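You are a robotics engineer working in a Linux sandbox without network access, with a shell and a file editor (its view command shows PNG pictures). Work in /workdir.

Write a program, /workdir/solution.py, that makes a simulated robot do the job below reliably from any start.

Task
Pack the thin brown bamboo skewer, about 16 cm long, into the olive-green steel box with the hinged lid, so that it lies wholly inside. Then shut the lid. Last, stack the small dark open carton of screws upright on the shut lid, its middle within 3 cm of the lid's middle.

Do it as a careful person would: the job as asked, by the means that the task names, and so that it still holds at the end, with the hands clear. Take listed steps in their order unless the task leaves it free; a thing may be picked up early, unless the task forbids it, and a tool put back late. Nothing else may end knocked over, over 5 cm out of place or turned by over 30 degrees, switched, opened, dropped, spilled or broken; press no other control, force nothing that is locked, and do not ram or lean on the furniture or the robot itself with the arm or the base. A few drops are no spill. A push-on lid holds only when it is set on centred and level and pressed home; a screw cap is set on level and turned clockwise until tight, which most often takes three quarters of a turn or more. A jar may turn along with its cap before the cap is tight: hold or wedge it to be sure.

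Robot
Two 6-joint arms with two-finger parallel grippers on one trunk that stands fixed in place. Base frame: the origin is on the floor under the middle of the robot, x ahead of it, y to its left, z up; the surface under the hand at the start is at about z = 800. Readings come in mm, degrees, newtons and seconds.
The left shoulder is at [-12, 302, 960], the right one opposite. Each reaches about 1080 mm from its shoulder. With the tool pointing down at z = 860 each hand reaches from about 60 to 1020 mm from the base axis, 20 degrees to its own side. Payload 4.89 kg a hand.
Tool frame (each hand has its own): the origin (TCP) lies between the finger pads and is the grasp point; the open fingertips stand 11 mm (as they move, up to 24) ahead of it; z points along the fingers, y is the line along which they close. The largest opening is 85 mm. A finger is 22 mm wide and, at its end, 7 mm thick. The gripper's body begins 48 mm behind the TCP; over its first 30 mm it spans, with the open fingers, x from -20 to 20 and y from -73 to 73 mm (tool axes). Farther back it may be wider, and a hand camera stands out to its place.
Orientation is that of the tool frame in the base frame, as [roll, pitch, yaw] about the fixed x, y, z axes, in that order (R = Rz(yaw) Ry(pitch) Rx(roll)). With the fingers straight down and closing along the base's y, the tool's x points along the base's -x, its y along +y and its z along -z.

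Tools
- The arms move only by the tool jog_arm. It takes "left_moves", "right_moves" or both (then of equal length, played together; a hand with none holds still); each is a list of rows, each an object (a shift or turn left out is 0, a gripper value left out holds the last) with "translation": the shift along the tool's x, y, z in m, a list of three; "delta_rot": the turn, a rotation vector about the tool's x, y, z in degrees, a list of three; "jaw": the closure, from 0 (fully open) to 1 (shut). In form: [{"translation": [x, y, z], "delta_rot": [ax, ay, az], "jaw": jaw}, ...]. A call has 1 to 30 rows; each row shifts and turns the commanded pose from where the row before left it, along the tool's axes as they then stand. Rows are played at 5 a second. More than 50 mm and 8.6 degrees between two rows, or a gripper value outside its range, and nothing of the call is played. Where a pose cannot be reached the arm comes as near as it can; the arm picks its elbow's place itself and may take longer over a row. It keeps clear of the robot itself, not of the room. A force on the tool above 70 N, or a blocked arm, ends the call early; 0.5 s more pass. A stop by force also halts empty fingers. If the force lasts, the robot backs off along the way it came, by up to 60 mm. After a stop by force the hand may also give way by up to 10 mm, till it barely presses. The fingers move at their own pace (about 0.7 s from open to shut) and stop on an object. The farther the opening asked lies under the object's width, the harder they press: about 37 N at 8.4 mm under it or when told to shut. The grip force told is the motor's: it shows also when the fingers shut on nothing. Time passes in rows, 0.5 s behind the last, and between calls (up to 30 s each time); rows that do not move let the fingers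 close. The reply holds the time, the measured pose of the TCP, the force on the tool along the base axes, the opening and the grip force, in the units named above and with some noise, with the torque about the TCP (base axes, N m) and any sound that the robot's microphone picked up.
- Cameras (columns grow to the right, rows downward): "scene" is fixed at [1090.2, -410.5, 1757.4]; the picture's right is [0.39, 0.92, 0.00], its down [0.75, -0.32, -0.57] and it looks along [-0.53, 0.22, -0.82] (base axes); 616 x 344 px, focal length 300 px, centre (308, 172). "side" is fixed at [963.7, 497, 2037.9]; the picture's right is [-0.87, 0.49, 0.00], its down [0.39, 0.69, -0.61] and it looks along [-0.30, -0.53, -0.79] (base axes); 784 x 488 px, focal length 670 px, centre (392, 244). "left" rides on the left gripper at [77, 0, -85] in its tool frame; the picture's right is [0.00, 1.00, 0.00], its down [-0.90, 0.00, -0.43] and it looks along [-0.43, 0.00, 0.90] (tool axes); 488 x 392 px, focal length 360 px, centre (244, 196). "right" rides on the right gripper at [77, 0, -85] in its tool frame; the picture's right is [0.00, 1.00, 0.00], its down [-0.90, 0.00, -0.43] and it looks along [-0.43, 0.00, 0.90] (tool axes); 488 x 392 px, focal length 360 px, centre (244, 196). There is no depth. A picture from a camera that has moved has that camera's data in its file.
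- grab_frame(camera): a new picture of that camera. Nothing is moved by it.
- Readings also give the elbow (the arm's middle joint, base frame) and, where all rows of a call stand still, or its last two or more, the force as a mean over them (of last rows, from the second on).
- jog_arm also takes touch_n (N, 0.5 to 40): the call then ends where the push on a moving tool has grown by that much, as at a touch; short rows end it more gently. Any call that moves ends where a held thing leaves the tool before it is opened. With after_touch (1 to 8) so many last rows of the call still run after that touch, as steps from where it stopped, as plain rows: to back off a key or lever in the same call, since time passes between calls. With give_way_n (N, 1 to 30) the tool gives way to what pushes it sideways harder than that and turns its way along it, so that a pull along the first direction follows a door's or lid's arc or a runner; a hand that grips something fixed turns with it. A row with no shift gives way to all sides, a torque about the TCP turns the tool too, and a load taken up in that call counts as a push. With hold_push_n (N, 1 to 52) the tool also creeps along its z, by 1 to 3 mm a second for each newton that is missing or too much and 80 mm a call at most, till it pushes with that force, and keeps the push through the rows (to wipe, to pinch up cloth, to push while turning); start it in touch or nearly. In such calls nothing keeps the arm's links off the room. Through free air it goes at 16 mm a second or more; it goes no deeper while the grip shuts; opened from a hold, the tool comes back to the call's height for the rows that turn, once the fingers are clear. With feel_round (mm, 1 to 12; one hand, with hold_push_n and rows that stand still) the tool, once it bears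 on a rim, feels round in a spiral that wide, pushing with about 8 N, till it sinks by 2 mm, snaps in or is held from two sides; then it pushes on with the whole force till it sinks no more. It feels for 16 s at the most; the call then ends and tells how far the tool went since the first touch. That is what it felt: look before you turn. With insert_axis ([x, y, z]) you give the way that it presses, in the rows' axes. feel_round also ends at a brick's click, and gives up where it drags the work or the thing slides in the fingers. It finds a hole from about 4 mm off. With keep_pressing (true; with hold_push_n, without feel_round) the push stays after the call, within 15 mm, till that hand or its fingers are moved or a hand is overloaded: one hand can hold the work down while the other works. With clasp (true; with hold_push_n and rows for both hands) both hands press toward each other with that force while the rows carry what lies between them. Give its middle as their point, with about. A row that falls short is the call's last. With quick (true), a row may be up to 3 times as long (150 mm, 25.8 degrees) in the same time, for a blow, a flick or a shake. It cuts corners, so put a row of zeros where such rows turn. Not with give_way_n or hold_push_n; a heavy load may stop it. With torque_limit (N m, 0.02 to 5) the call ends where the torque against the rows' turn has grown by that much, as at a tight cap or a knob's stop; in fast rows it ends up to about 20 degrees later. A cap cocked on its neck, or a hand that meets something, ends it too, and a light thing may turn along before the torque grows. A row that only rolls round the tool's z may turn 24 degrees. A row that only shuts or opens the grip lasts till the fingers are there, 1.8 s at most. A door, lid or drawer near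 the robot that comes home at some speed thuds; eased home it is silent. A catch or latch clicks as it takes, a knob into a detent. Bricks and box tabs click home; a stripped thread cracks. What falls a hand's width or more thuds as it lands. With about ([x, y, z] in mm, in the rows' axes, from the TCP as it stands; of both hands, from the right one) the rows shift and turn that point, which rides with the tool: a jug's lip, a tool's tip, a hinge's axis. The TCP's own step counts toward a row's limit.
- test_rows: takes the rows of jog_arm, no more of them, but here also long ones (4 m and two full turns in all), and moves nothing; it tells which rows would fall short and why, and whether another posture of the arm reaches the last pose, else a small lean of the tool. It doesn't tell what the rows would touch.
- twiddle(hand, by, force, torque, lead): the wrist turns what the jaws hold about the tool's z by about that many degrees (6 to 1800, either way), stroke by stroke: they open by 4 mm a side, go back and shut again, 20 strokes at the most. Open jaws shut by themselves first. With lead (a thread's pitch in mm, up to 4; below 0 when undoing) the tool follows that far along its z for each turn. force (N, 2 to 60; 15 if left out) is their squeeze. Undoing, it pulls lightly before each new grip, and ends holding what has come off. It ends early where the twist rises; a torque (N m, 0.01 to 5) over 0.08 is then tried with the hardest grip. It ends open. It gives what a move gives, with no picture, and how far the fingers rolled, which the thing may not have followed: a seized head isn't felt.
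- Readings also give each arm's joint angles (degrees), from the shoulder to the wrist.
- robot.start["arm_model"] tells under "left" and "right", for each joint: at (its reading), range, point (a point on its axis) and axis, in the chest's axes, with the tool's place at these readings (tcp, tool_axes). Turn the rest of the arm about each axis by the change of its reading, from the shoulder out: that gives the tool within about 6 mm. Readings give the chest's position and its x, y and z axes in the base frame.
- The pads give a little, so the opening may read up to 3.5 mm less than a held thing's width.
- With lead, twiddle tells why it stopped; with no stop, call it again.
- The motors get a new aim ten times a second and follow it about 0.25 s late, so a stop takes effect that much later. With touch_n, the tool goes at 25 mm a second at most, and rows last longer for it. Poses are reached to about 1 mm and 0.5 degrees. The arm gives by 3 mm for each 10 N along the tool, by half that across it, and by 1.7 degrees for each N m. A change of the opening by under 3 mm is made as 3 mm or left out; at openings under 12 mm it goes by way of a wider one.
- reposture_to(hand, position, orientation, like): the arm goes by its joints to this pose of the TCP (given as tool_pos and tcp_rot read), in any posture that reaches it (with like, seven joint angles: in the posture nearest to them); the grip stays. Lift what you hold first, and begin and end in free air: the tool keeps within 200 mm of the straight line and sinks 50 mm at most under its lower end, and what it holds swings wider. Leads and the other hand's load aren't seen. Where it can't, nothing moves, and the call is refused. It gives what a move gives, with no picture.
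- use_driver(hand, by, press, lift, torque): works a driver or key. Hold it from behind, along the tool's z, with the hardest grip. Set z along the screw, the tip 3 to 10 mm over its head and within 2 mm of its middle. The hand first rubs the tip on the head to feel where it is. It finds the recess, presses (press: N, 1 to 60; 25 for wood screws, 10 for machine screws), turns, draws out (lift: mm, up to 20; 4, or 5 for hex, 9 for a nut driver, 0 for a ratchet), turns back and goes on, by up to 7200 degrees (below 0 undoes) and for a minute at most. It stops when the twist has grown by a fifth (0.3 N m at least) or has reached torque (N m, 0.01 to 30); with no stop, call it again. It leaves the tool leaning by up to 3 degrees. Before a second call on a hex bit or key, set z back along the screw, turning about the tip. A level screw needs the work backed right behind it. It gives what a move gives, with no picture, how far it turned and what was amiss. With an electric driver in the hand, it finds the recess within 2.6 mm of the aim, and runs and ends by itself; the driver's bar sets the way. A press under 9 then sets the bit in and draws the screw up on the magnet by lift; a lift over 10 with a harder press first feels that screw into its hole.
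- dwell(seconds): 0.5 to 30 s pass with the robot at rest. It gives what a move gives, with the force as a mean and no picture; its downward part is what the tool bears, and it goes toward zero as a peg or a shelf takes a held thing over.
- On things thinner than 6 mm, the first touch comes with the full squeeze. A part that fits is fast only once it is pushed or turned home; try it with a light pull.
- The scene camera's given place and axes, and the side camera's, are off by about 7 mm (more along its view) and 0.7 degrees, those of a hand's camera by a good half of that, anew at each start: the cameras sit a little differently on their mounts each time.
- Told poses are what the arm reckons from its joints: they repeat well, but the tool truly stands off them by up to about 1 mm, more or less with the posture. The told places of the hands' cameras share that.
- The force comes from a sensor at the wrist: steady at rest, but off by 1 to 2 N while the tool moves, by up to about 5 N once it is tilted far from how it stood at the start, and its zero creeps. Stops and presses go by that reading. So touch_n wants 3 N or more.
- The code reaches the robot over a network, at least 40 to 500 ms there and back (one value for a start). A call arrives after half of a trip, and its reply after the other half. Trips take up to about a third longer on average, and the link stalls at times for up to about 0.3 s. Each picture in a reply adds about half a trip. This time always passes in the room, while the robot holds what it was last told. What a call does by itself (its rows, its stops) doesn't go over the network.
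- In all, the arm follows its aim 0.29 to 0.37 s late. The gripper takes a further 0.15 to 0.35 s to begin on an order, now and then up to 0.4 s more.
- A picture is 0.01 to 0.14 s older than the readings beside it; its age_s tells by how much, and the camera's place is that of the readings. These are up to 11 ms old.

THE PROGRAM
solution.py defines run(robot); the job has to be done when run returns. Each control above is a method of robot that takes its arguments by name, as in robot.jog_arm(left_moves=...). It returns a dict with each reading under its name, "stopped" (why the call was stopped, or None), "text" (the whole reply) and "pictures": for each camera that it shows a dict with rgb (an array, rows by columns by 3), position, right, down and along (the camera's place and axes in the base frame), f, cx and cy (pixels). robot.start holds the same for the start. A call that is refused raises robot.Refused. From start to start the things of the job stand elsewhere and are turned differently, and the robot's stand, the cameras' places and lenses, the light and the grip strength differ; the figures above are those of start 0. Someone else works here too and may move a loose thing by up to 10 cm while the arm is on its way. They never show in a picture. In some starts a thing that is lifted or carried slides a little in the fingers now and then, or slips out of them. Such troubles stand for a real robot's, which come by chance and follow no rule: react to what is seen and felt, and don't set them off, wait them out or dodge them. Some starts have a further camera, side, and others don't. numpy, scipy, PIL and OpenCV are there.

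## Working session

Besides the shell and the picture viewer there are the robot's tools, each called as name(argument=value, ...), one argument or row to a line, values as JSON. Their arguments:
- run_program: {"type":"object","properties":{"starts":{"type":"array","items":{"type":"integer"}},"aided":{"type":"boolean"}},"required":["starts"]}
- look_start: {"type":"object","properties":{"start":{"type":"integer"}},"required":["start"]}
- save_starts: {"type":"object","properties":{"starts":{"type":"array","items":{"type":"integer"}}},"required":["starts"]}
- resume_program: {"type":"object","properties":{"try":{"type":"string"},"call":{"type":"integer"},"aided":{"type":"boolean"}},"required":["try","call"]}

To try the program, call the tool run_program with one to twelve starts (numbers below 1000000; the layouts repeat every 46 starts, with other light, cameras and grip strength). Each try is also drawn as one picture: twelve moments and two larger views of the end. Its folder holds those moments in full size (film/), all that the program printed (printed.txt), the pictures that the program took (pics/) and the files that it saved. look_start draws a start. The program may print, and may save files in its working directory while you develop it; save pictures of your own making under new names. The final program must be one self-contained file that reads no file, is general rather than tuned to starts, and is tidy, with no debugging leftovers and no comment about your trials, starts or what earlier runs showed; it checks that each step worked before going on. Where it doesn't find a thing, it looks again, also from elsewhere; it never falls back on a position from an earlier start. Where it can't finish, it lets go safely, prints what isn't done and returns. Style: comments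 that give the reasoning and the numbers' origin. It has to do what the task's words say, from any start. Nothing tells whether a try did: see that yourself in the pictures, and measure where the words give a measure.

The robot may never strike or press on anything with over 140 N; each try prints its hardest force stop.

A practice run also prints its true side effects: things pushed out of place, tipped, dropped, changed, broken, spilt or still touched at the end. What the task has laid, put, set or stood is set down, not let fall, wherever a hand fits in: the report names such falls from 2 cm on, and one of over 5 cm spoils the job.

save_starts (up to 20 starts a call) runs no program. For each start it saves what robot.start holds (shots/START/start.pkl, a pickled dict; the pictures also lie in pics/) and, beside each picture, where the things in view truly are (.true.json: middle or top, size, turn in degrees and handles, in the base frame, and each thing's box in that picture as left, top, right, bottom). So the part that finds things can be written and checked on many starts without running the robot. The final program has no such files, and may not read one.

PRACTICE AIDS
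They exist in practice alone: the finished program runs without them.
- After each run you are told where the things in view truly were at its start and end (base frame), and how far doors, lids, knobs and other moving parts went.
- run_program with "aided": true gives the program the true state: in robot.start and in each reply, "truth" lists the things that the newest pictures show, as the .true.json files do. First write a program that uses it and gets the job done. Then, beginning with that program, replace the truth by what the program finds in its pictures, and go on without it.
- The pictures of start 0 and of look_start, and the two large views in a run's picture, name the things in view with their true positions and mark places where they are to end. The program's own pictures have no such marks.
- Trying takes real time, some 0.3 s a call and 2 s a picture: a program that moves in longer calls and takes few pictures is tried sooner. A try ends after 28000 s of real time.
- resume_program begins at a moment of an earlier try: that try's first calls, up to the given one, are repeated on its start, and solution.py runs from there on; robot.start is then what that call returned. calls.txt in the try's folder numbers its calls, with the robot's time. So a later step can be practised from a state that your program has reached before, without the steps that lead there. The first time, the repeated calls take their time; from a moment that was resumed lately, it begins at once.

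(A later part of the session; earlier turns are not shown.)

run_program(
  starts=[43421,42058,50628,50643,50689,50674,50614,50610,50607,50637,50627,50644],
)

```text
start 43421: the program ran to its end; ended at 197 s after 76 calls; force stops 0; side effects: none; picture: runs/048_start43421/film.png
truly, at the start (base frame, mm): long bamboo skewer middle [896.0, -134.0, 802.0], turned -51.0 degrees; steel battery box middle [441.0, 111.0, 842.0], turned 91.0 degrees; battery box lid middle [358.0, 110.0, 949.0], turned to 105.0 degrees (shut 0.0, open 105.0); box of wood screws middle [561.0, 73.0, 826.0], turned -90.0 degrees; arming switch middle [679.0, 420.0, 840.0], slid to 0.0 (shut 0.0, open 10.0); pitch stick middle [723.0, 417.0, 851.0], turned to 0.0 degrees (shut -26.0, open 26.0); radio power switch middle [727.0, 465.0, 840.0], slid to 0.0 (shut 0.0, open 10.0); throttle stick middle [714.0, 503.0, 849.0], turned to -26.0 degrees (shut -26.0, open 26.0); beeper switch middle [679.0, 510.0, 840.0], slid to 0.0 (shut 0.0, open 10.0); flight battery middle [685.0, 200.0, 814.0], turned -90.0 degrees; radio transmitter middle [719.0, 460.0, 818.0], turned -90.0 degrees; red lead of the blue battery middle [696.0, 124.0, 804.0]; black lead of the blue battery middle [706.0, 125.0, 803.0]; flight camera middle [868.0, 207.0, 842.0], turned to 17.0 degrees (shut 0.0, open 50.0)
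truly, at the end (base frame, mm): long bamboo skewer middle [440.0, 111.0, 806.0], turned -89.0 degrees; steel battery box middle [441.0, 112.0, 842.0], turned 91.0 degrees; battery box lid middle [443.0, 112.0, 890.0], turned to -0.0 degrees (shut 0.0, open 105.0); box of wood screws middle [423.0, 110.0, 917.0], turned 90.0 degrees; anticlockwise spare propeller middle [430.0, -560.0, 803.0], turned -96.0 degrees; clockwise spare propeller middle [490.0, -560.0, 803.0], turned -78.0 degrees; marker pen middle [430.0, 760.0, 809.0], turned -80.0 degrees
truly, parts that move: battery box lid turns from 0 (shut) to 105 (open) degrees: 105 at the start, -0 to 105 on the way, -0 at the end; arming switch slides from 0 (shut) to 10 (open) mm: 0 at the start, 0 to 0 on the way, 0 at the end; pitch stick turns from -26 (shut) to 26 (open) degrees: 0 at the start, 0 to 0 on the way, 0 at the end; radio power switch slides from 0 (shut) to 10 (open) mm: 0 at the start, 0 to 0 on the way, 0 at the end; throttle stick turns from -26 (shut) to 26 (open) degrees: -26 at the start, -26 to -26 on the way, -26 at the end; beeper switch slides from 0 (shut) to 10 (open) mm: 0 at the start, 0 to 0 on the way, 0 at the end; flight camera turns from 0 (shut) to 50 (open) degrees: 17 at the start, 17 to 17 on the way, 17 at the end; front left motor turns from 0 (shut) to 360 (open) degrees: -0 at the start, -0 to -0 on the way, -0 at the end
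Done: the skewer is packed, the lid shut and the carton stacked on it.

start 42058: the program ran to its end; ended at 145 s after 62 calls; force stops 0; side effects: none; picture: runs/048_start42058/film.png
truly, at the start (base frame, mm): long bamboo skewer middle [846.0, -84.0, 802.0], turned -51.0 degrees; steel battery box middle [499.0, 196.0, 842.0], turned 121.0 degrees; battery box lid middle [428.0, 153.0, 949.0], turned to 105.0 degrees (shut 0.0, open 105.0); box of wood screws middle [441.0, -302.0, 826.0], turned -90.0 degrees
truly, at the end (base frame, mm): long bamboo skewer middle [500.0, 195.0, 806.0], turned -60.0 degrees; steel battery box middle [500.0, 197.0, 842.0], turned 121.0 degrees; battery box lid middle [502.0, 198.0, 890.0], turned to -0.0 degrees (shut 0.0, open 105.0); box of wood screws middle [486.0, 187.0, 917.0], turned 121.0 degrees; anticlockwise spare propeller middle [380.0, -510.0, 803.0], turned -96.0 degrees; clockwise spare propeller middle [440.0, -510.0, 803.0], turned -78.0 degrees; purple battery plug middle [540.0, -638.0, 804.0], turned 0.0 degrees
truly, parts that move: battery box lid turns from 0 (shut) to 105 (open) degrees: 105 at the start, -0 to 105 on the way, -0 at the end; arming switch slides from 0 (shut) to 10 (open) mm: 0 at the start, 0 to 0 on the way, 0 at the end; pitch stick turns from -26 (shut) to 26 (open) degrees: 0 at the start, 0 to 0 on the way, 0 at the end; flight camera turns from 0 (shut) to 50 (open) degrees: 17 at the start, 17 to 17 on the way, 17 at the end; front left motor turns from 0 (shut) to 360 (open) degrees: -0 at the start, -0 to -0 on the way, -0 at the end; rear left motor turns from 0 (shut) to 360 (open) degrees: 0 at the start, 0 to 0 on the way, 0 at the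 end; radio power switch slides from 0 (shut) to 10 (open) mm: 0 at the start, 0 to 0 on the way, 0 at the end; beeper switch slides from 0 (shut) to 10 (open) mm: 0 at the start, 0 to 0 on the way, 0 at the end
Done: the skewer is packed, the lid shut and the carton stacked on it.

start 50628: the program ran to its end; ended at 263 s after 118 calls; force stops 0; side effects: none; picture: runs/048_start50628/film.png
truly, at the start (base frame, mm): long bamboo skewer middle [896.0, -34.0, 802.0], turned -51.0 degrees; steel battery box middle [570.0, 123.0, 842.0], turned -81.0 degrees; battery box lid middle [652.0, 136.0, 949.0], turned to 105.0 degrees (shut 0.0, open 105.0); box of wood screws middle [446.0, 81.0, 826.0], turned -90.0 degrees; flight battery middle [685.0, 300.0, 814.0], turned -90.0 degrees
truly, at the end (base frame, mm): long bamboo skewer middle [570.0, 121.0, 806.0], turned 100.0 degrees; steel battery box middle [570.0, 123.0, 842.0], turned -81.0 degrees; battery box lid middle [568.0, 122.0, 890.0], turned to -0.0 degrees (shut 0.0, open 105.0); box of wood screws middle [588.0, 126.0, 917.0], turned 100.0 degrees
truly, parts that move: battery box lid turns from 0 (shut) to 105 (open) degrees: 105 at the start, -0 to 105 on the way, -0 at the end; front left motor turns from 0 (shut) to 360 (open) degrees: -0 at the start, -0 to -0 on the way, -0 at the end; rear left motor turns from 0 (shut) to 360 (open) degrees: 0 at the start, 0 to 0 on the way, 0 at the end; flight camera turns from 0 (shut) to 50 (open) degrees: 17 at the start, 17 to 17 on the way, 17 at the end; quadcopter battery connector turns from -10 (shut) to 60 (open) degrees: -0 at the start, -0 to -0 on the way, -0 at the end; pitch stick turns from -26 (shut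) to 26 (open) degrees: 0 at the start, 0 to 0 on the way, 0 at the end
Setback: what the hand held has slipped out.
Setback: a finger met something beside the carton.
Setback: what the hand held has slipped out.
Done: the skewer is packed, the lid shut and the carton stacked on it.

start 50643: the program ran to its end; ended at 179 s after 78 calls; force stops 0; side effects: none; picture: runs/048_start50643/film.png
truly, at the start (base frame, mm): long bamboo skewer middle [896.0, -134.0, 802.0], turned -51.0 degrees; steel battery box middle [441.0, 111.0, 842.0], turned 91.0 degrees; battery box lid middle [358.0, 110.0, 949.0], turned to 105.0 degrees (shut 0.0, open 105.0); box of wood screws middle [561.0, 73.0, 826.0], turned -90.0 degrees; arming switch middle [679.0, 420.0, 840.0], slid to 0.0 (shut 0.0, open 10.0); pitch stick middle [723.0, 417.0, 851.0], turned to 0.0 degrees (shut -26.0, open 26.0); flight battery middle [685.0, 200.0, 814.0], turned -90.0 degrees; radio power switch middle [727.0, 465.0, 840.0], slid to 0.0 (shut 0.0, open 10.0); beeper switch middle [679.0, 510.0, 840.0], slid to 0.0 (shut 0.0, open 10.0); throttle stick middle [714.0, 503.0, 849.0], turned to -26.0 degrees (shut -26.0, open 26.0); radio transmitter middle [719.0, 460.0, 818.0], turned -90.0 degrees
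truly, at the end (base frame, mm): long bamboo skewer middle [446.0, 113.0, 806.0], turned -89.0 degrees; steel battery box middle [444.0, 110.0, 842.0], turned 91.0 degrees; battery box lid middle [447.0, 110.0, 890.0], turned to -0.0 degrees (shut 0.0, open 105.0); box of wood screws middle [428.0, 111.0, 917.0], turned 91.0 degrees; anticlockwise spare propeller middle [430.0, -560.0, 803.0], turned -96.0 degrees; clockwise spare propeller middle [490.0, -560.0, 803.0], turned -78.0 degrees; marker pen middle [430.0, 760.0, 809.0], turned -80.0 degrees
truly, parts that move: battery box lid turns from 0 (shut) to 105 (open) degrees: 105 at the start, -0 to 105 on the way, -0 at the end; arming switch slides from 0 (shut) to 10 (open) mm: 0 at the start, 0 to 0 on the way, 0 at the end; pitch stick turns from -26 (shut) to 26 (open) degrees: 0 at the start, 0 to 0 on the way, 0 at the end; radio power switch slides from 0 (shut) to 10 (open) mm: 0 at the start, 0 to 0 on the way, 0 at the end; beeper switch slides from 0 (shut) to 10 (open) mm: 0 at the start, 0 to 0 on the way, 0 at the end; throttle stick turns from -26 (shut) to 26 (open) degrees: -26 at the start, -26 to -26 on the way, -26 at the end; front left motor turns from 0 (shut) to 360 (open) degrees: -0 at the start, -0 to -0 on the way, -0 at the end; flight camera turns from 0 (shut) to 50 (open) degrees: 17 at the start, 17 to 17 on the way, 17 at the end
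Done: the skewer is packed, the lid shut and the carton stacked on it.

start 50689: the program ran to its end; ended at 183 s after 76 calls; force stops 0; side effects: none; picture: runs/048_start50689/film.png
truly, at the start (base frame, mm): long bamboo skewer middle [896.0, -134.0, 802.0], turned -51.0 degrees; steel battery box middle [441.0, 111.0, 842.0], turned 91.0 degrees; battery box lid middle [358.0, 110.0, 949.0], turned to 105.0 degrees (shut 0.0, open 105.0); box of wood screws middle [561.0, 73.0, 826.0], turned -90.0 degrees
truly, at the end (base frame, mm): long bamboo skewer middle [442.0, 111.0, 806.0], turned -89.0 degrees; steel battery box middle [441.0, 111.0, 842.0], turned 91.0 degrees; battery box lid middle [444.0, 111.0, 890.0], turned to -0.0 degrees (shut 0.0, open 105.0); box of wood screws middle [424.0, 112.0, 917.0], turned 90.0 degrees; anticlockwise spare propeller middle [430.0, -560.0, 803.0], turned -96.0 degrees; clockwise spare propeller middle [490.0, -560.0, 803.0], turned -78.0 degrees; marker pen middle [430.0, 760.0, 809.0], turned -80.0 degrees
truly, parts that move: battery box lid turns from 0 (shut) to 105 (open) degrees: 105 at the start, -0 to 105 on the way, -0 at the end; front left motor turns from 0 (shut) to 360 (open) degrees: -0 at the start, -0 to -0 on the way, -0 at the end; arming switch slides from 0 (shut) to 10 (open) mm: 0 at the start, 0 to 0 on the way, 0 at the end; pitch stick turns from -26 (shut) to 26 (open) degrees: 0 at the start, 0 to 0 on the way, 0 at the end; flight camera turns from 0 (shut) to 50 (open) degrees: 17 at the start, 17 to 17 on the way, 17 at the end
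Done: the skewer is packed, the lid shut and the carton stacked on it.

start 50674: the program ran to its end; ended at 321 s after 146 calls; force stops 0; side effects: none; picture: runs/048_start50674/film.png
truly, at the start (base frame, mm): long bamboo skewer middle [896.0, -34.0, 802.0], turned -51.0 degrees; steel battery box middle [570.0, 123.0, 842.0], turned -81.0 degrees; battery box lid middle [652.0, 136.0, 949.0], turned to 105.0 degrees (shut 0.0, open 105.0); box of wood screws middle [446.0, 81.0, 826.0], turned -90.0 degrees; flight battery middle [685.0, 300.0, 814.0], turned -90.0 degrees; arming switch middle [679.0, 520.0, 840.0], slid to 0.0 (shut 0.0, open 10.0); pitch stick middle [723.0, 517.0, 851.0], turned to 0.0 degrees (shut -26.0, open 26.0); red lead of the blue battery middle [696.0, 224.0, 804.0]; black lead of the blue battery middle [706.0, 225.0, 803.0]; blue battery plug middle [685.0, 171.0, 804.0], turned 0.0 degrees; radio power switch middle [727.0, 565.0, 840.0], slid to 0.0 (shut 0.0, open 10.0); beeper switch middle [679.0, 610.0, 840.0], slid to 0.0 (shut 0.0, open 10.0); throttle stick middle [714.0, 603.0, 849.0], turned to -26.0 degrees (shut -26.0, open 26.0); radio transmitter middle [719.0, 560.0, 818.0], turned -90.0 degrees
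truly, at the end (base frame, mm): long bamboo skewer middle [568.0, 120.0, 806.0], turned 100.0 degrees; steel battery box middle [568.0, 122.0, 842.0], turned -81.0 degrees; battery box lid middle [566.0, 122.0, 890.0], turned to -0.0 degrees (shut 0.0, open 105.0); box of wood screws middle [585.0, 123.0, 917.0], turned -80.0 degrees
truly, parts that move: battery box lid turns from 0 (shut) to 105 (open) degrees: 105 at the start, -0 to 105 on the way, -0 at the end; arming switch slides from 0 (shut) to 10 (open) mm: 0 at the start, 0 to 0 on the way, 0 at the end; pitch stick turns from -26 (shut) to 26 (open) degrees: 0 at the start, 0 to 0 on the way, 0 at the end; radio power switch slides from 0 (shut) to 10 (open) mm: 0 at the start, 0 to 0 on the way, 0 at the end; beeper switch slides from 0 (shut) to 10 (open) mm: 0 at the start, 0 to 0 on the way, 0 at the end; throttle stick turns from -26 (shut) to 26 (open) degrees: -26 at the start, -26 to -26 on the way, -26 at the end; front left motor turns from 0 (shut) to 360 (open) degrees: -0 at the start, -0 to -0 on the way, -0 at the end; rear left motor turns from 0 (shut) to 360 (open) degrees: 0 at the start, 0 to 0 on the way, 0 at the end
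Setback: what the hand held has slipped out.
Setback: what the hand held has slipped out.
Setback: what the hand held has slipped out.
Setback: what the hand held has slipped out.
Done: the skewer is packed, the lid shut and the carton stacked on it.

start 50614: the program ran to its end; ended at 132 s after 63 calls; force stops 0; side effects: none; picture: runs/048_start50614/film.png
truly, at the start (base frame, mm): long bamboo skewer middle [846.0, -84.0, 802.0], turned -51.0 degrees; steel battery box middle [499.0, 196.0, 842.0], turned 121.0 degrees; battery box lid middle [428.0, 153.0, 949.0], turned to 105.0 degrees (shut 0.0, open 105.0); box of wood screws middle [441.0, -302.0, 826.0], turned -90.0 degrees
truly, at the end (base frame, mm): long bamboo skewer middle [499.0, 196.0, 806.0], turned -60.0 degrees; steel battery box middle [499.0, 198.0, 842.0], turned 122.0 degrees; battery box lid middle [501.0, 199.0, 890.0], turned to -0.0 degrees (shut 0.0, open 105.0); box of wood screws middle [484.0, 190.0, 917.0], turned 121.0 degrees; anticlockwise spare propeller middle [380.0, -510.0, 803.0], turned -96.0 degrees; clockwise spare propeller middle [440.0, -510.0, 803.0], turned -78.0 degrees; purple battery plug middle [540.0, -639.0, 804.0], turned 0.0 degrees
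truly, parts that move: battery box lid turns from 0 (shut) to 105 (open) degrees: 105 at the start, -0 to 105 on the way, -0 at the end; arming switch slides from 0 (shut) to 10 (open) mm: 0 at the start, 0 to 0 on the way, 0 at the end; pitch stick turns from -26 (shut) to 26 (open) degrees: 0 at the start, 0 to 0 on the way, 0 at the end; flight camera turns from 0 (shut) to 50 (open) degrees: 17 at the start, 17 to 17 on the way, 17 at the end; front left motor turns from 0 (shut) to 360 (open) degrees: -0 at the start, -0 to -0 on the way, -0 at the end; tape lock slides from 0 (shut) to 5 (open) mm: 0 at the start, 0 to 0 on the way, 0 at the end; rear left motor turns from 0 (shut) to 360 (open) degrees: 0 at the start, 0 to 0 on the way, 0 at the end; throttle stick turns from -26 (shut) to 26 (open) degrees: -26 at the start, -26 to -26 on the way, -26 at the end
Done: the skewer is packed, the lid shut and the carton stacked on it.

start 50610: the program ran to its end; ended at 256 s after 113 calls; force stops 0; side effects: none; picture: runs/048_start50610/film.png
truly, at the start (base frame, mm): long bamboo skewer middle [946.0, -84.0, 802.0], turned -51.0 degrees; steel battery box middle [630.0, 281.0, 842.0], turned -83.0 degrees; battery box lid middle [712.0, 291.0, 949.0], turned to 105.0 degrees (shut 0.0, open 105.0); box of wood screws middle [589.0, -5.0, 826.0], turned -90.0 degrees; arming switch middle [729.0, 470.0, 840.0], slid to 0.0 (shut 0.0, open 10.0); pitch stick middle [773.0, 467.0, 851.0], turned to 0.0 degrees (shut -26.0, open 26.0); beeper switch middle [729.0, 560.0, 840.0], slid to 0.0 (shut 0.0, open 10.0)
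truly, at the end (base frame, mm): long bamboo skewer middle [629.0, 281.0, 806.0], turned 98.0 degrees; steel battery box middle [629.0, 281.0, 842.0], turned -83.0 degrees; battery box lid middle [627.0, 281.0, 890.0], turned to -0.0 degrees (shut 0.0, open 105.0); box of wood screws middle [647.0, 283.0, 917.0], turned -83.0 degrees; anticlockwise spare propeller middle [480.0, -510.0, 803.0], turned -96.0 degrees
truly, parts that move: battery box lid turns from 0 (shut) to 105 (open) degrees: 105 at the start, -0 to 105 on the way, -0 at the end; arming switch slides from 0 (shut) to 10 (open) mm: 0 at the start, 0 to 0 on the way, 0 at the end; pitch stick turns from -26 (shut) to 26 (open) degrees: 0 at the start, 0 to 0 on the way, 0 at the end; beeper switch slides from 0 (shut) to 10 (open) mm: 0 at the start, 0 to 0 on the way, 0 at the end; radio power switch slides from 0 (shut) to 10 (open) mm: 0 at the start, 0 to 0 on the way, 0 at the end; flight camera turns from 0 (shut) to 50 (open) degrees: 17 at the start, 17 to 17 on the way, 17 at the end; throttle stick turns from -26 (shut) to 26 (open) degrees: -26 at the start, -26 to -26 on the way, -26 at the end; front left motor turns from 0 (shut) to 360 (open) degrees: -0 at the start, -0 to -0 on the way, -0 at the end
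Done: the skewer is packed, the lid shut and the carton stacked on it.

start 50607: the program ran to its end; ended at 294 s after 126 calls; force stops 0; side effects: none; picture: runs/048_start50607/film.png
truly, at the start (base frame, mm): long bamboo skewer middle [946.0, -84.0, 802.0], turned -51.0 degrees; steel battery box middle [601.0, 36.0, 842.0], turned 64.0 degrees; battery box lid middle [527.0, 73.0, 949.0], turned to 105.0 degrees (shut 0.0, open 105.0); box of wood screws middle [618.0, -205.0, 826.0], turned -90.0 degrees; flight battery middle [735.0, 250.0, 814.0], turned -90.0 degrees
truly, at the end (base frame, mm): long bamboo skewer middle [608.0, 34.0, 806.0], turned -117.0 degrees; steel battery box middle [603.0, 36.0, 842.0], turned 64.0 degrees; battery box lid middle [605.0, 35.0, 890.0], turned to -0.0 degrees (shut 0.0, open 105.0); box of wood screws middle [585.0, 46.0, 917.0], turned 63.0 degrees; anticlockwise spare propeller middle [480.0, -510.0, 803.0], turned -96.0 degrees
truly, parts that move: battery box lid turns from 0 (shut) to 105 (open) degrees: 105 at the start, -0 to 105 on the way, -0 at the end; front left motor turns from 0 (shut) to 360 (open) degrees: -0 at the start, -0 to -0 on the way, -0 at the end; flight camera turns from 0 (shut) to 50 (open) degrees: 17 at the start, 17 to 17 on the way, 17 at the end; rear left motor turns from 0 (shut) to 360 (open) degrees: 0 at the start, 0 to 0 on the way, 0 at the end; pitch stick turns from -26 (shut) to 26 (open) degrees: 0 at the start, 0 to 0 on the way, 0 at the end
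Setback: no arm can bring the skewer to the box.
Setback: what the hand held has slipped out.
Setback: what the hand held has slipped out.
Done: the skewer is packed, the lid shut and the carton stacked on it.

start 50637: the program ran to its end; ended at 293 s after 145 calls; force stops 0; side effects: none; picture: runs/048_start50637/film.png
truly, at the start (base frame, mm): long bamboo skewer middle [846.0, -134.0, 802.0], turned -51.0 degrees; steel battery box middle [464.0, 172.0, 842.0], turned -151.0 degrees; battery box lid middle [504.0, 99.0, 949.0], turned to 105.0 degrees (shut 0.0, open 105.0); box of wood screws middle [375.0, 1.0, 826.0], turned -90.0 degrees; arming switch middle [629.0, 420.0, 840.0], slid to 0.0 (shut 0.0, open 10.0); pitch stick middle [673.0, 417.0, 851.0], turned to 0.0 degrees (shut -26.0, open 26.0); beeper switch middle [629.0, 510.0, 840.0], slid to 0.0 (shut 0.0, open 10.0); throttle stick middle [664.0, 503.0, 849.0], turned to -26.0 degrees (shut -26.0, open 26.0); radio power switch middle [677.0, 465.0, 840.0], slid to 0.0 (shut 0.0, open 10.0); flight battery middle [635.0, 200.0, 814.0], turned -90.0 degrees; blue battery plug middle [635.0, 72.0, 804.0], turned 0.0 degrees
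truly, at the end (base frame, mm): long bamboo skewer middle [465.0, 173.0, 806.0], turned -151.0 degrees; steel battery box middle [465.0, 173.0, 842.0], turned -151.0 degrees; battery box lid middle [464.0, 175.0, 890.0], turned to -0.0 degrees (shut 0.0, open 105.0); box of wood screws middle [473.0, 158.0, 917.0], turned -151.0 degrees; anticlockwise spare propeller middle [380.0, -560.0, 803.0], turned -96.0 degrees; clockwise spare propeller middle [440.0, -560.0, 803.0], turned -78.0 degrees; flight battery middle [540.0, -560.0, 814.0], turned -90.0 degrees; marker pen middle [380.0, 760.0, 809.0], turned -80.0 degrees
truly, parts that move: battery box lid turns from 0 (shut) to 105 (open) degrees: 105 at the start, -0 to 105 on the way, -0 at the end; arming switch slides from 0 (shut) to 10 (open) mm: 0 at the start, 0 to 0 on the way, 0 at the end; pitch stick turns from -26 (shut) to 26 (open) degrees: 0 at the start, 0 to 0 on the way, 0 at the end; beeper switch slides from 0 (shut) to 10 (open) mm: 0 at the start, 0 to 0 on the way, 0 at the end; throttle stick turns from -26 (shut) to 26 (open) degrees: -26 at the start, -26 to -26 on the way, -26 at the end; radio power switch slides from 0 (shut) to 10 (open) mm: 0 at the start, 0 to 0 on the way, 0 at the end; front left motor turns from 0 (shut) to 360 (open) degrees: -0 at the start, -0 to -0 on the way, -0 at the end; rear left motor turns from 0 (shut) to 360 (open) degrees: 0 at the start, 0 to 0 on the way, 0 at the end
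Setback: what the hand held has slipped out.
Setback: what the hand held has slipped out.
Setback: what the hand held has slipped out.
Setback: what the hand held has slipped out.
Done: the skewer is packed, the lid shut and the carton stacked on it.

start 50627: the program ran to its end; ended at 222 s after 92 calls; force stops 0; side effects: none; picture: runs/048_start50627/film.png
truly, at the start (base frame, mm): long bamboo skewer middle [946.0, -134.0, 802.0], turned -51.0 degrees; steel battery box middle [531.0, 433.0, 842.0], turned 128.0 degrees; battery box lid middle [465.0, 382.0, 949.0], turned to 105.0 degrees (shut 0.0, open 105.0); box of wood screws middle [661.0, -182.0, 826.0], turned -90.0 degrees
truly, at the end (base frame, mm): long bamboo skewer middle [533.0, 434.0, 806.0], turned -51.0 degrees; steel battery box middle [532.0, 434.0, 842.0], turned 128.0 degrees; battery box lid middle [533.0, 436.0, 890.0], turned to -0.0 degrees (shut 0.0, open 105.0); box of wood screws middle [518.0, 422.0, 917.0], turned 128.0 degrees; anticlockwise spare propeller middle [480.0, -560.0, 803.0], turned -96.0 degrees
truly, parts that move: battery box lid turns from 0 (shut) to 105 (open) degrees: 105 at the start, -0 to 105 on the way, -0 at the end; arming switch slides from 0 (shut) to 10 (open) mm: 0 at the start, 0 to 0 on the way, 0 at the end; beeper switch slides from 0 (shut) to 10 (open) mm: 0 at the start, 0 to 0 on the way, 0 at the end; pitch stick turns from -26 (shut) to 26 (open) degrees: 0 at the start, 0 to 0 on the way, 0 at the end; throttle stick turns from -26 (shut) to 26 (open) degrees: -26 at the start, -26 to -26 on the way, -26 at the end; radio power switch slides from 0 (shut) to 10 (open) mm: 0 at the start, 0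 to 0 on the way, 0 at the end; front left motor turns from 0 (shut) to 360 (open) degrees: -0 at the start, -0 to -0 on the way, -0 at the end; rear left motor turns from 0 (shut) to 360 (open) degrees: 0 at the start, 0 to 0 on the way, 0 at the end
Setback: what the hand held has slipped out.
Done: the skewer is packed, the lid shut and the carton stacked on it.

start 50644: the program ran to its end; ended at 374 s after 162 calls; force stops 0; side effects: none; picture: runs/048_start50644/film.png
truly, at the start (base frame, mm): long bamboo skewer middle [946.0, -84.0, 802.0], turned -51.0 degrees; steel battery box middle [611.0, -122.0, 842.0], turned -103.0 degrees; battery box lid middle [692.0, -140.0, 949.0], turned to 105.0 degrees (shut 0.0, open 105.0); box of wood screws middle [506.0, -361.0, 826.0], turned -90.0 degrees; flight battery middle [640.0, -510.0, 814.0], turned -90.0 degrees; clockwise spare propeller middle [540.0, -510.0, 803.0], turned -78.0 degrees; anticlockwise spare propeller middle [480.0, -510.0, 803.0], turned -96.0 degrees; red lead of the purple battery middle [651.0, -586.0, 804.0]; black lead of the purple battery middle [661.0, -585.0, 803.0]; flight battery middle [740.0, -510.0, 814.0], turned -90.0 degrees; purple battery plug middle [640.0, -639.0, 804.0], turned 0.0 degrees
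truly, at the end (base frame, mm): long bamboo skewer middle [607.0, -126.0, 806.0], turned 78.0 degrees; steel battery box middle [608.0, -122.0, 842.0], turned -102.0 degrees; battery box lid middle [606.0, -122.0, 890.0], turned to -0.0 degrees (shut 0.0, open 105.0); box of wood screws middle [624.0, -126.0, 917.0], turned 78.0 degrees; anticlockwise spare propeller middle [480.0, -510.0, 803.0], turned -96.0 degrees
truly, parts that move: battery box lid turns from 0 (shut) to 105 (open) degrees: 105 at the start, -0 to 105 on the way, -0 at the end; front left motor turns from 0 (shut) to 360 (open) degrees: -0 at the start, -0 to -0 on the way, -0 at the end; flight camera turns from 0 (shut) to 50 (open) degrees: 17 at the start, 17 to 17 on the way, 17 at the end; quadcopter battery connector turns from -10 (shut) to 60 (open) degrees: -0 at the start, -0 to -0 on the way, -0 at the end; charger go key slides from 0 (shut) to 2 (open) mm: -0 at the start, -0 to -0 on the way, -0 at the end
Setback: what the hand held has slipped out.
Setback: the fingers missed the skewer.
Setback: what the hand held has slipped out.
Setback: what the hand held has slipped out.
Done: the skewer is packed, the lid shut and the carton stacked on it.
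```

```bash
cd /workdir && cp solution.py dev/final_v3.py && wc solution.py && ls && ls runs 2>/dev/null | tail -15
```

```text
 1444  9249 75002 solution.py
dev
out
pics
runs
shots
solution.py
start0
047_start43421
047_start43468
047_start43515
048_start42058
048_start43421
048_start50607
048_start50610
048_start50614
048_start50627
048_start50628
048_start50637
048_start50643
048_start50644
048_start50674
048_start50689
```

```bash
cd /workdir && sed -n 1,420p solution.py
```

```text
"""Pack the bamboo skewer into the olive steel box, shut the lid, stack the carton of screws on it.

Units are mm, degrees and newtons, in the robot's base frame unless said otherwise.
The file goes from geometry over seeing, arm model and planning to the job itself.
"""
import itertools
from typing import NamedTuple

import cv2
import numpy as np
from scipy.spatial.distance import cdist
from scipy.spatial.transform import Rotation

# ----------------------------------------------------------------------------- shapes
X, Y, Z = np.eye(3)
TABLE_Z = 800.0            # given to within a little; every set-down ends by touch
REACH = ((250, 1100), (-750, 750))   # x and y range of the bench that the arms can serve

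# Measured sizes of the things. Where they stand is always found in the pictures.
SKEWER_LENGTH, SKEWER_RADIUS = 154.0, 2.0

# Box frame: origin on the table under its middle, x along it, y toward the hinge.
BOX_HALF = np.array([100.0, 60.0, 42.5])
BOX_WALL, BOX_FLOOR = 3.0, 4.0
HINGE = np.array([0.0, 63.0, 86.0])
# Lid frame: origin on the hinge, the box's axes when shut. Open, it rests 105 degrees up.
LID_OPEN = 105.0
LID_MIDDLE, LID_HALF = np.array([0.0, -63.0, 2.5]), np.array([102.0, 62.0, 2.5])
LID_TOP = 91.0             # height of the shut lid's face over the table
OPEN_HEIGHT = 210.0        # of the open lid's edge
BAR = np.array([0.0, -103.0, 32.5])   # middle of the handle's bar
BAR_HALF_LENGTH, BAR_RADIUS = 48.0, 4.0

# The carton is widest half way up; above that it tapers to a pale cut rim.
CARTON_HALF = np.array([56.0, 36.0, 26.0])
RIM_HALF = np.array([47.0, 28.0])
RIM = np.array([(x * RIM_HALF[0], y * RIM_HALF[1], 55.0) for x in (-1, 1) for y in (-1, 1)])
RIM_SUPPORT = 0.8          # share of its outline on an edge: nearly all of it, and 3/4 if a side is missed
INSIDE_LIGHT = 0.62        # just inside the rim it is dark all round, at about half the bench's light or less

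# From the robot's description.
FULL_OPENING = 85.0
PAD_HALF_WIDTH, PAD_THICKNESS = 11.0, 7.0
CAMERA_AT, CAMERA_TILT = np.array([77.0, 0.0, -85.0]), 25.5     # the hand's camera in the tool frame

CLUTTER_Z = TABLE_Z + 110  # other loose things on the bench stay under this
LOOKOUT_X = 760.0          # farther out, lamps and the like may hang over the bench
TRAVEL_STEP = 36.0         # mm a row, that is 180 mm a second
TRAVEL_MARGIN = 25.0       # covers the errors of the arm model (6 mm) and of seeing, and cut corners
RISE = 145.0               # lifts a thing from the bench over the clutter
TRIES = 20                 # for each of the three steps; a slippery thing may take many
SELF_MARGIN = 15.0         # the controller keeps an arm about this far from itself and the trunk,
ARM_MARGIN = 65.0          # and this far from the other arm


def tip_length(opening):
    """How far the fingertips stand ahead of the TCP: they swing on 57 mm links, 11 to 24.6 mm."""
    return np.sqrt(57.15 ** 2 - (opening / 2 - 5.2) ** 2) - 32.3


# ----------------------------------------------------------------------------- geometry
def unit(v):
    return np.asarray(v, float) / np.linalg.norm(v)


def flat_distance(a, b):
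    return np.linalg.norm((a - b)[:2])


def rot(axis, degrees):
    x, y, z = axis
    k = np.array([[0, -z, y], [z, 0, -x], [-y, x, 0]])
    a = np.radians(degrees)
    return np.eye(3) + np.sin(a) * k + (1 - np.cos(a)) * k @ k


def turn_between(a, b):
    """Rotation vector in degrees, about a's own axes, that turns a into b."""
    return Rotation.from_matrix(a.T @ b).as_rotvec(degrees=True)


def pointing_down(heading):
    """Tool axes with the fingers straight down and the tool's x (camera side) along heading."""
    x = unit([heading[0], heading[1], 0.0])
    return np.column_stack([x, np.cross(x, Z), -Z])


class Pose(NamedTuple):
    p: np.ndarray
    R: np.ndarray

    @classmethod
    def upright(cls, x, y, z, yaw):
        return cls(np.array([x, y, z], float), rot(Z, yaw))

    @property
    def yaw(self):
        return np.degrees(np.arctan2(self.R[1, 0], self.R[0, 0]))

    def at(self, local):
        return np.asarray(local, float) @ self.R.T + self.p

    def local(self, points):
        return (np.asarray(points, float) - self.p) @ self.R

    def __matmul__(self, other):
        return Pose(self.at(other.p), self.R @ other.R)

    @property
    def inverse(self):
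        return Pose(-self.p @ self.R, self.R.T)

    def turned(self, axis, degrees):
        return Pose(self.p, self.R @ rot(axis, degrees))

    def shifted(self, by):
        return Pose(self.p + by, self.R)

    def headed(self, yaw):
        """The same place and lean, turned about the vertical to this yaw."""
        return Pose(self.p, rot(Z, yaw - self.yaw) @ self.R)

    def toward(self, other, t):
        turn = Rotation.from_rotvec(turn_between(self.R, other.R) * t, degrees=True)
        return Pose(self.p + (other.p - self.p) * t, self.R @ turn.as_matrix())


def lattice(*axes):
    return np.array(list(itertools.product(*axes)), float)


def level_grid(ticks, z):
    """A square of points at height z: an array x by y by 3."""
    return np.stack(np.broadcast_arrays(ticks[:, None], ticks, z), -1)


def corners(middle, half):
    return middle + lattice((-1, 1), (-1, 1), (-1, 1)) * half


def both_ways(pose):
    return [pose, pose.turned(Z, 180)]


def lid_frame(box, angle):
    return Pose(box.at(HINGE), box.R @ rot(X, -angle))


def spun(points, yaws):
    """The points turned about z by each of the yaws: an array yaws x points x 3."""
    return np.stack([points @ rot(Z, yaw).T for yaw in yaws])


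# ----------------------------------------------------------------------------- seeing
def ramp(value, zero, one):
    return np.clip((value - zero) / (one - zero), 0, 1)


def bench_white(rgb):
    """Colour of the white bench in this picture: the brighter half of its nearly grey pixels."""
    px = rgb[::4, ::4].reshape(-1, 3) + 1.0
    warmth, light = px[:, 0] / px[:, 2], px[:, 1] / np.percentile(px[:, 1], 97)
    # The camera's cast may be as strong as a colour, so grey is what the least warm bright things
    # show. The wooden floor is 1.6 times as warm as that.
    grey = px[(warmth < 1.25 * np.percentile(warmth[light > 0.6], 15)) & (light > 0.3)]
    return np.median(grey[grey.mean(1) >= np.median(grey.mean(1))], axis=0)


class View:
    """One picture with its camera, and maps of the colours that matter."""

    def __init__(self, picture, shift=np.zeros(3), blockers=()):
        """shift corrects the camera's place; blockers are convex solids in front of the lens."""
        self.camera = Pose(np.asarray(picture["position"], float) + shift,
                           np.column_stack([picture[k] for k in ("right", "down", "along")]))
        self.f, self.centre = picture["f"], np.array([picture["cx"], picture["cy"]]) - 0.5
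        rgb = cv2.GaussianBlur(np.asarray(picture["rgb"], np.float32), (0, 0), 0.7)
        # Dividing by the bench's white takes out exposure and colour cast.
        rgb = ((rgb + 4) / (bench_white(rgb) + 4)).astype(np.float32)
        self.light = np.ascontiguousarray(rgb[..., 1])
        red, blue = np.log(rgb[..., 0] / self.light), np.log(rgb[..., 2] / self.light)
        # In log ratios to green, (red, blue) is about (-0.04, -0.25) for the olive paint,
        # (0.25, -0.4) for bamboo and the wooden floor, and (0, 0) for all grey things.
        self.olive = (ramp(blue, -0.04, -0.14) * ramp(red, 0.12, 0.05) * ramp(red, -0.22, -0.14)
                      * ramp(self.light, 0.9, 0.75))
        # In deep shadow, as on the box's inner walls, the ratios are mere grain.
        self.brown = np.clip(np.minimum(red, -0.8 * blue), 0, 0.3) * ramp(self.light, 0.06, 0.16)
        self.dark = ramp(self.light, 0.8, 0.5)
        self.grey = ramp(np.hypot(red, blue), 0.2, 0.1)
        # Shadows on the bench are soft; bright steel is as grey, but it has edges.
        smooth = cv2.morphologyEx(self.light, cv2.MORPH_GRADIENT, np.ones((5, 5))) < 0.15
        self.bench = self.grey * smooth * (self.light > 0.55)
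        self.free = np.ones(self.light.shape, np.float32)
        for solid in blockers:
            self.mask(solid)

    def mask(self, solid):
        cv2.fillConvexPoly(self.free, cv2.convexHull(np.int32(self.project(solid))), 0)

    def project(self, points):
        c = self.camera.local(points)
        return self.centre + self.f * c[..., :2] / np.maximum(c[..., 2:], 1.0)

    def pixels(self, image, uv):
        """Bilinear values of image at the pixel places uv; 0 outside the picture."""
        flat = np.clip(uv, -10, 10000).reshape(-1, 2).astype(np.float32)
        rows = np.resize(flat, (len(flat) // 1000 + 1, 1000, 2))    # remap wants a 2-d block
        values = cv2.remap(np.float32(image), rows, None, cv2.INTER_LINEAR)
        return values.ravel()[:len(flat)].reshape(uv.shape[:-1])

    def sample(self, image, points):
        return self.pixels(image, self.project(points))

    def sees(self, points):
        return self.sample(self.free, points) > 0.99

    def bare(self, points):
        """Whether all the points show as white bench, if need be in shadow."""
        return self.sample(self.free * self.bench, points).min() > 0.6


def outline(view, solids):
    """Points on the visible silhouette of the convex solids, and its outward picture normals."""
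    flat = [view.project(s).astype(np.float32) for s in solids]
    hulls = [cv2.convexHull(uv, returnPoints=False).ravel() for uv in flat]
    points, normals = [np.zeros((0, 3))], [np.zeros((0, 2))]
    for k, (solid, uv, hull) in enumerate(zip(solids, flat, hulls)):
        others = [flat[m][hulls[m]] for m in range(len(solids)) if m != k]
        for i, j in zip(hull, np.roll(hull, -1)):
            count = min(int(np.linalg.norm(uv[j] - uv[i]) / 5), 60)      # a point in 5 pixels
            if count < 2:
                continue
            normal = unit([uv[j, 1] - uv[i, 1], uv[i, 0] - uv[j, 0]])
            normal *= np.sign(normal @ (uv[i] - uv.mean(0)))
            edge = np.linspace(solid[i], solid[j], count + 2)[1:-1]
            beyond = view.project(edge) + 3 * normal
            keep = view.pixels(view.free, beyond) * view.pixels(view.free, beyond - 6 * normal) > 0.99
            for other in others:
                keep &= [cv2.pointPolygonTest(other, tuple(b), False) < 0 for b in beyond]
            points.append(edge[keep])
            normals.append(np.tile(normal, (keep.sum(), 1)))
    return np.vstack(points), np.vstack(normals)


def step_edge(view, image):
    """Edge measure: how much higher image is just inside the outline than just outside it."""
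    return lambda uv, normals, gap: view.pixels(image, uv - gap * normals) - view.pixels(image, uv + gap * normals)


def rim_edge(view):
    """Edge measure: how much lighter it is on the outline, which may be a thin line, than inside it."""
    def measure(uv, normals, gap):
        line = np.max([view.pixels(view.light, uv + k * (gap - 1) * normals) for k in (-1, -0.5, 0, 0.5, 1)], axis=0)
        return line - view.pixels(view.light, uv - (1.3 * gap + 2) * normals)
    return measure


def contrast(view, edge, points, normals, gap):
    """The edge measure at each point of an outline, taken gap pixels wide; 0 where it is hidden."""
    uv = view.project(points)
    seen = view.pixels(view.free, uv + gap * normals) * view.pixels(view.free, uv - gap * normals)
    return seen * edge(uv, normals, gap)


def fit_outline(view, edge, shape, pose, span, enough):
    """Slide and turn an upright thing by up to about span till its outline lies on edges.

    shape(pose) gives its convex solids; a contrast over enough counts no more. Returns the pose,
    and the contrast and place in the thing's frame of each point of the outline.
    """
    step = span / 4
    per_mm = view.f / max(view.camera.local(np.vstack(shape(pose)))[:, 2].mean(), 50.0)
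    for reach in (4, 2, 2, 2, 2, 2):
        points, normals = outline(view, shape(pose))
        if len(points) < 12:
            return pose, np.zeros(0), np.zeros((0, 3))
        gap = np.clip(0.8 * step * per_mm, 1.2, 8)       # wide enough to bridge a step of the search
        ticks = np.arange(-reach, reach + 1) * step
        yaws = np.degrees(ticks / np.linalg.norm((points - pose.p)[:, :2], axis=1).max())
        shifts = lattice(ticks, ticks, [0])
        moved = spun(points - pose.p, yaws)[:, None] + (pose.p + shifts)[None, :, None]
        # Each direction of edge gets about the same say, or one long edge would outvote two short ones.
        weights = 1 / (8 + ((normals @ normals.T) ** 4).sum(1))
        score = np.clip(contrast(view, edge, moved, normals, gap), -0.1, enough) @ weights
        i, j = np.unravel_index(score.argmax(), score.shape)
        pose = Pose(pose.p + shifts[j], rot(Z, yaws[i]) @ pose.R)
        step /= 2
    points, normals = outline(view, shape(pose))
    return pose, contrast(view, edge, points, normals, 1 + 1.6 * per_mm), pose.local(points)


def finger_solids(tool, opening):
    """All that the two fingers may hide from the hand's camera, with 4 mm to spare."""
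    inner, tip = opening / 2 - 4, tip_length(opening) + 4
    pad = lattice((-PAD_HALF_WIDTH - 4, PAD_HALF_WIDTH + 4), (inner, inner + PAD_THICKNESS + 12), (tip - 25, tip))
    finger = np.vstack([pad, lattice((-20, 20), (inner - 12, 75), (-45,))])
    return [tool.at(finger * [1, sign, 1]) for sign in (-1, 1)]


def camera_shift(picture, tool, opening):
    """Error of the hand camera's told place, in tool axes, from where the open finger pads show.

    The mount is off by some 4 mm, as much as the play of the grasps. Returns the shift and the
    share of the pads' outline that was found.
    """
    view = View(picture)
    # Three edges of each pad stand out against the background: across the tip, along the tip and
    # down the far side. The tip is rounded, so it shows about 2 mm short.
    half, tip = opening / 2, tip_length(opening) - 2
    edges = [((9.5, half + 1.5, tip), (9.5, half + 5.5, tip), 10), ((7, half, tip), (-7, half, tip), 10),
             ((-PAD_HALF_WIDTH, half, tip - 3), (-PAD_HALF_WIDTH, half, tip - 26), 14)]
    points, normals = [], []
    for (a, b, count), mirror in itertools.product(edges, ([1, -1, 1], [1, 1, 1])):
        points.append(tool.at(np.linspace(a, b, count) * mirror))
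        (u0, v0), (u1, v1) = view.project(points[-1][[0, -1]])
        normals.append(np.tile(unit([v1 - v0, u0 - u1]) * np.sign(b[1] - a[1] or -1) * mirror[1], (count, 1)))
    points, normals = np.vstack(points), np.vstack(normals)
    edge, shift = step_edge(view, -view.light), np.zeros(3)
    # While the steps are coarse, any clear edge counts in full; the last ones climb to its steepest place.
    for step, reach, enough in ((1.5, 7, 0.25), (0.7, 2, 0.25), (0.35, 3, 1.0), (0.17, 3, 1.0)):
        ticks = np.arange(-reach, reach + 1) * step
        shifts = shift + lattice(ticks, ticks, ticks)
        found = contrast(view, edge, points - (shifts @ tool.R.T)[:, None], normals, 1 + 2 * step)
        best = np.clip(found, -0.1, enough).mean(1).argmax()
        shift = shifts[best]
    return shift, np.mean(found[best] > 0.1)


def agreed(views, image_of, points):
    """Mean of image_of(view) at the points over the views that show them; 0 where none does."""
    seen = sum(v.sees(points).astype(float) for v in views)
    return sum(v.sample(image_of(v) * v.free, points) for v in views) / np.maximum(seen, 1)


def best_places(score_at, seeds, yaws, apart, least):
    """Up to four distinct poses that score_at(places, yaw) rates over least, best first."""
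    score = np.array([score_at(seeds, yaw) for yaw in yaws]) if len(seeds) else np.zeros(0)
    found = []
    while len(found) < 4 and score.size and score.max() > least:
        i, j = np.unravel_index(score.argmax(), score.shape)
        found.append(Pose.upright(*seeds[j], yaws[i]))
        alike = np.cos(np.radians(yaws - yaws[i])) > np.cos(np.radians(apart[1]))
        score[np.outer(alike, np.linalg.norm(seeds - seeds[j], axis=1) < apart[0])] = 0
    return found


def bench_grid(step, z):
    return lattice(np.arange(*REACH[0], step), np.arange(*REACH[1], step), [z])


def box_solids(box, angle):
    return [box.at(corners(Z * BOX_HALF[2], BOX_HALF)),
            lid_frame(box, angle).at(corners(LID_MIDDLE, LID_HALF))]


def guess_box(views, angle):
    """Rough poses of the box, best first: where its body and lid would be olive in all views."""
    body = lattice((-92, -46, 0, 46, 92), (-52, 0, 52), (8, 45, 80))
    plate = LID_MIDDLE + lattice((-92, -46, 0, 46, 92), (-52, -20, 20, 50), (0,))
    model = np.vstack([body, lid_frame(Pose(np.zeros(3), np.eye(3)), angle).at(plate)])
    grid = bench_grid(10, TABLE_Z)
    core = agreed(views, lambda v: v.olive, grid[:, None] + lattice((-25, 25), (-25, 25), (30, 60))).mean(1)
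    seeds = grid[core > max(0.25, 0.6 * core.max())]

    def score_at(places, yaw):
        return agreed(views, lambda v: v.olive, places[:, None] + model @ rot(Z, yaw).T).mean(1)

    return best_places(score_at, seeds, np.arange(0, 360, 6), (150, 60), 0.3)


class BoxFit(NamedTuple):
    pose: Pose
    lid_angle: float
    support: float      # the share of the outline that shows as an edge, at the ends or the sides if less there


def fit_box(view, box, angle, span):
    """Fit the box, known to about span and with its lid at angle, to a near view."""
    # Olive parts it from the floor; darkness from the bench where glare washes the colour out.
    edge = step_edge(view, 0.6 * view.olive + 0.8 * np.clip(1 - view.light, 0, 0.7))
    box, found, local = fit_outline(view, edge, lambda pose: box_solids(pose, angle), box, span, 0.5)
    # Ends and sides count apart: the sides alone would fit a box that was slid lengthwise.
    ends = np.abs(local[:, 0]) > BOX_HALF[0] - 0.1
    shares = [ramp(found[part], 0.06, 0.2).mean() for part, least in ((ends, 20), (~ends, 8)) if part.sum() >= least]
    return BoxFit(box, angle, min(shares) if len(found) >= 30 else 0.0)


def lid_stands(view, box):
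    """Whether it is olive where an open lid would jut out past the shut box, on either long side."""
    shut = cv2.convexHull(np.float32(view.project(np.vstack(box_solids(box, 0)))))
    for way in both_ways(box):
        plate = lid_frame(way, LID_OPEN).at(LID_MIDDLE + lattice(np.arange(-95, 96, 10), np.arange(-55, 56, 10), [0]))
        beyond = view.sees(plate) & [cv2.pointPolygonTest(shut, tuple(uv), True) < -4 for uv in view.project(plate)]
        if beyond.any() and view.sample(view.olive, plate[beyond]).mean() > 0.3:
            return True
    return False


def fit_box_and_lid(view, box):
    """Fits for a box that is known only roughly, and whose lid may be open or shut."""
    wide, shut = (fit_box(view, box, angle, 24) for angle in (LID_OPEN, 0.0))
    # The body of the open box has nearly the outline of the shut one, so that alone proves nothing.
    fits = [wide] if lid_stands(view, shut.pose) else [wide, shut]
    if 0.25 < wide.support < 0.85:
        # Near upright the hinge's friction holds the lid, so it needn't be at its stop.
        others = (fit_box(view, box, angle, 24) for angle in LID_OPEN - np.arange(4, 17, 4))
        fits += [fit for fit in others if fit.support > wide.support + 0.15]
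    return fits


def guess_carton(views):
    """Rough poses of dark grey things of the carton's size with bare bench round them, best first."""
    inside = lattice((-42, -14, 14, 42), (-22, 0, 22), (10, 40))
    around = np.vstack([lattice((-45, -15, 15, 45), (-50, 50), (0,)), lattice((-70, 70), (-25, 0, 25), (0,))])
    grid = bench_grid(8, TABLE_Z)
    core = agreed(views, lambda v: v.dark * v.grey, grid[:, None] + lattice((-12, 12), (-12, 12), (10, 40)))
    seeds = grid[core.mean(1) > 0.55]

    def score_at(places, yaw):
        turned = rot(Z, yaw).T
```

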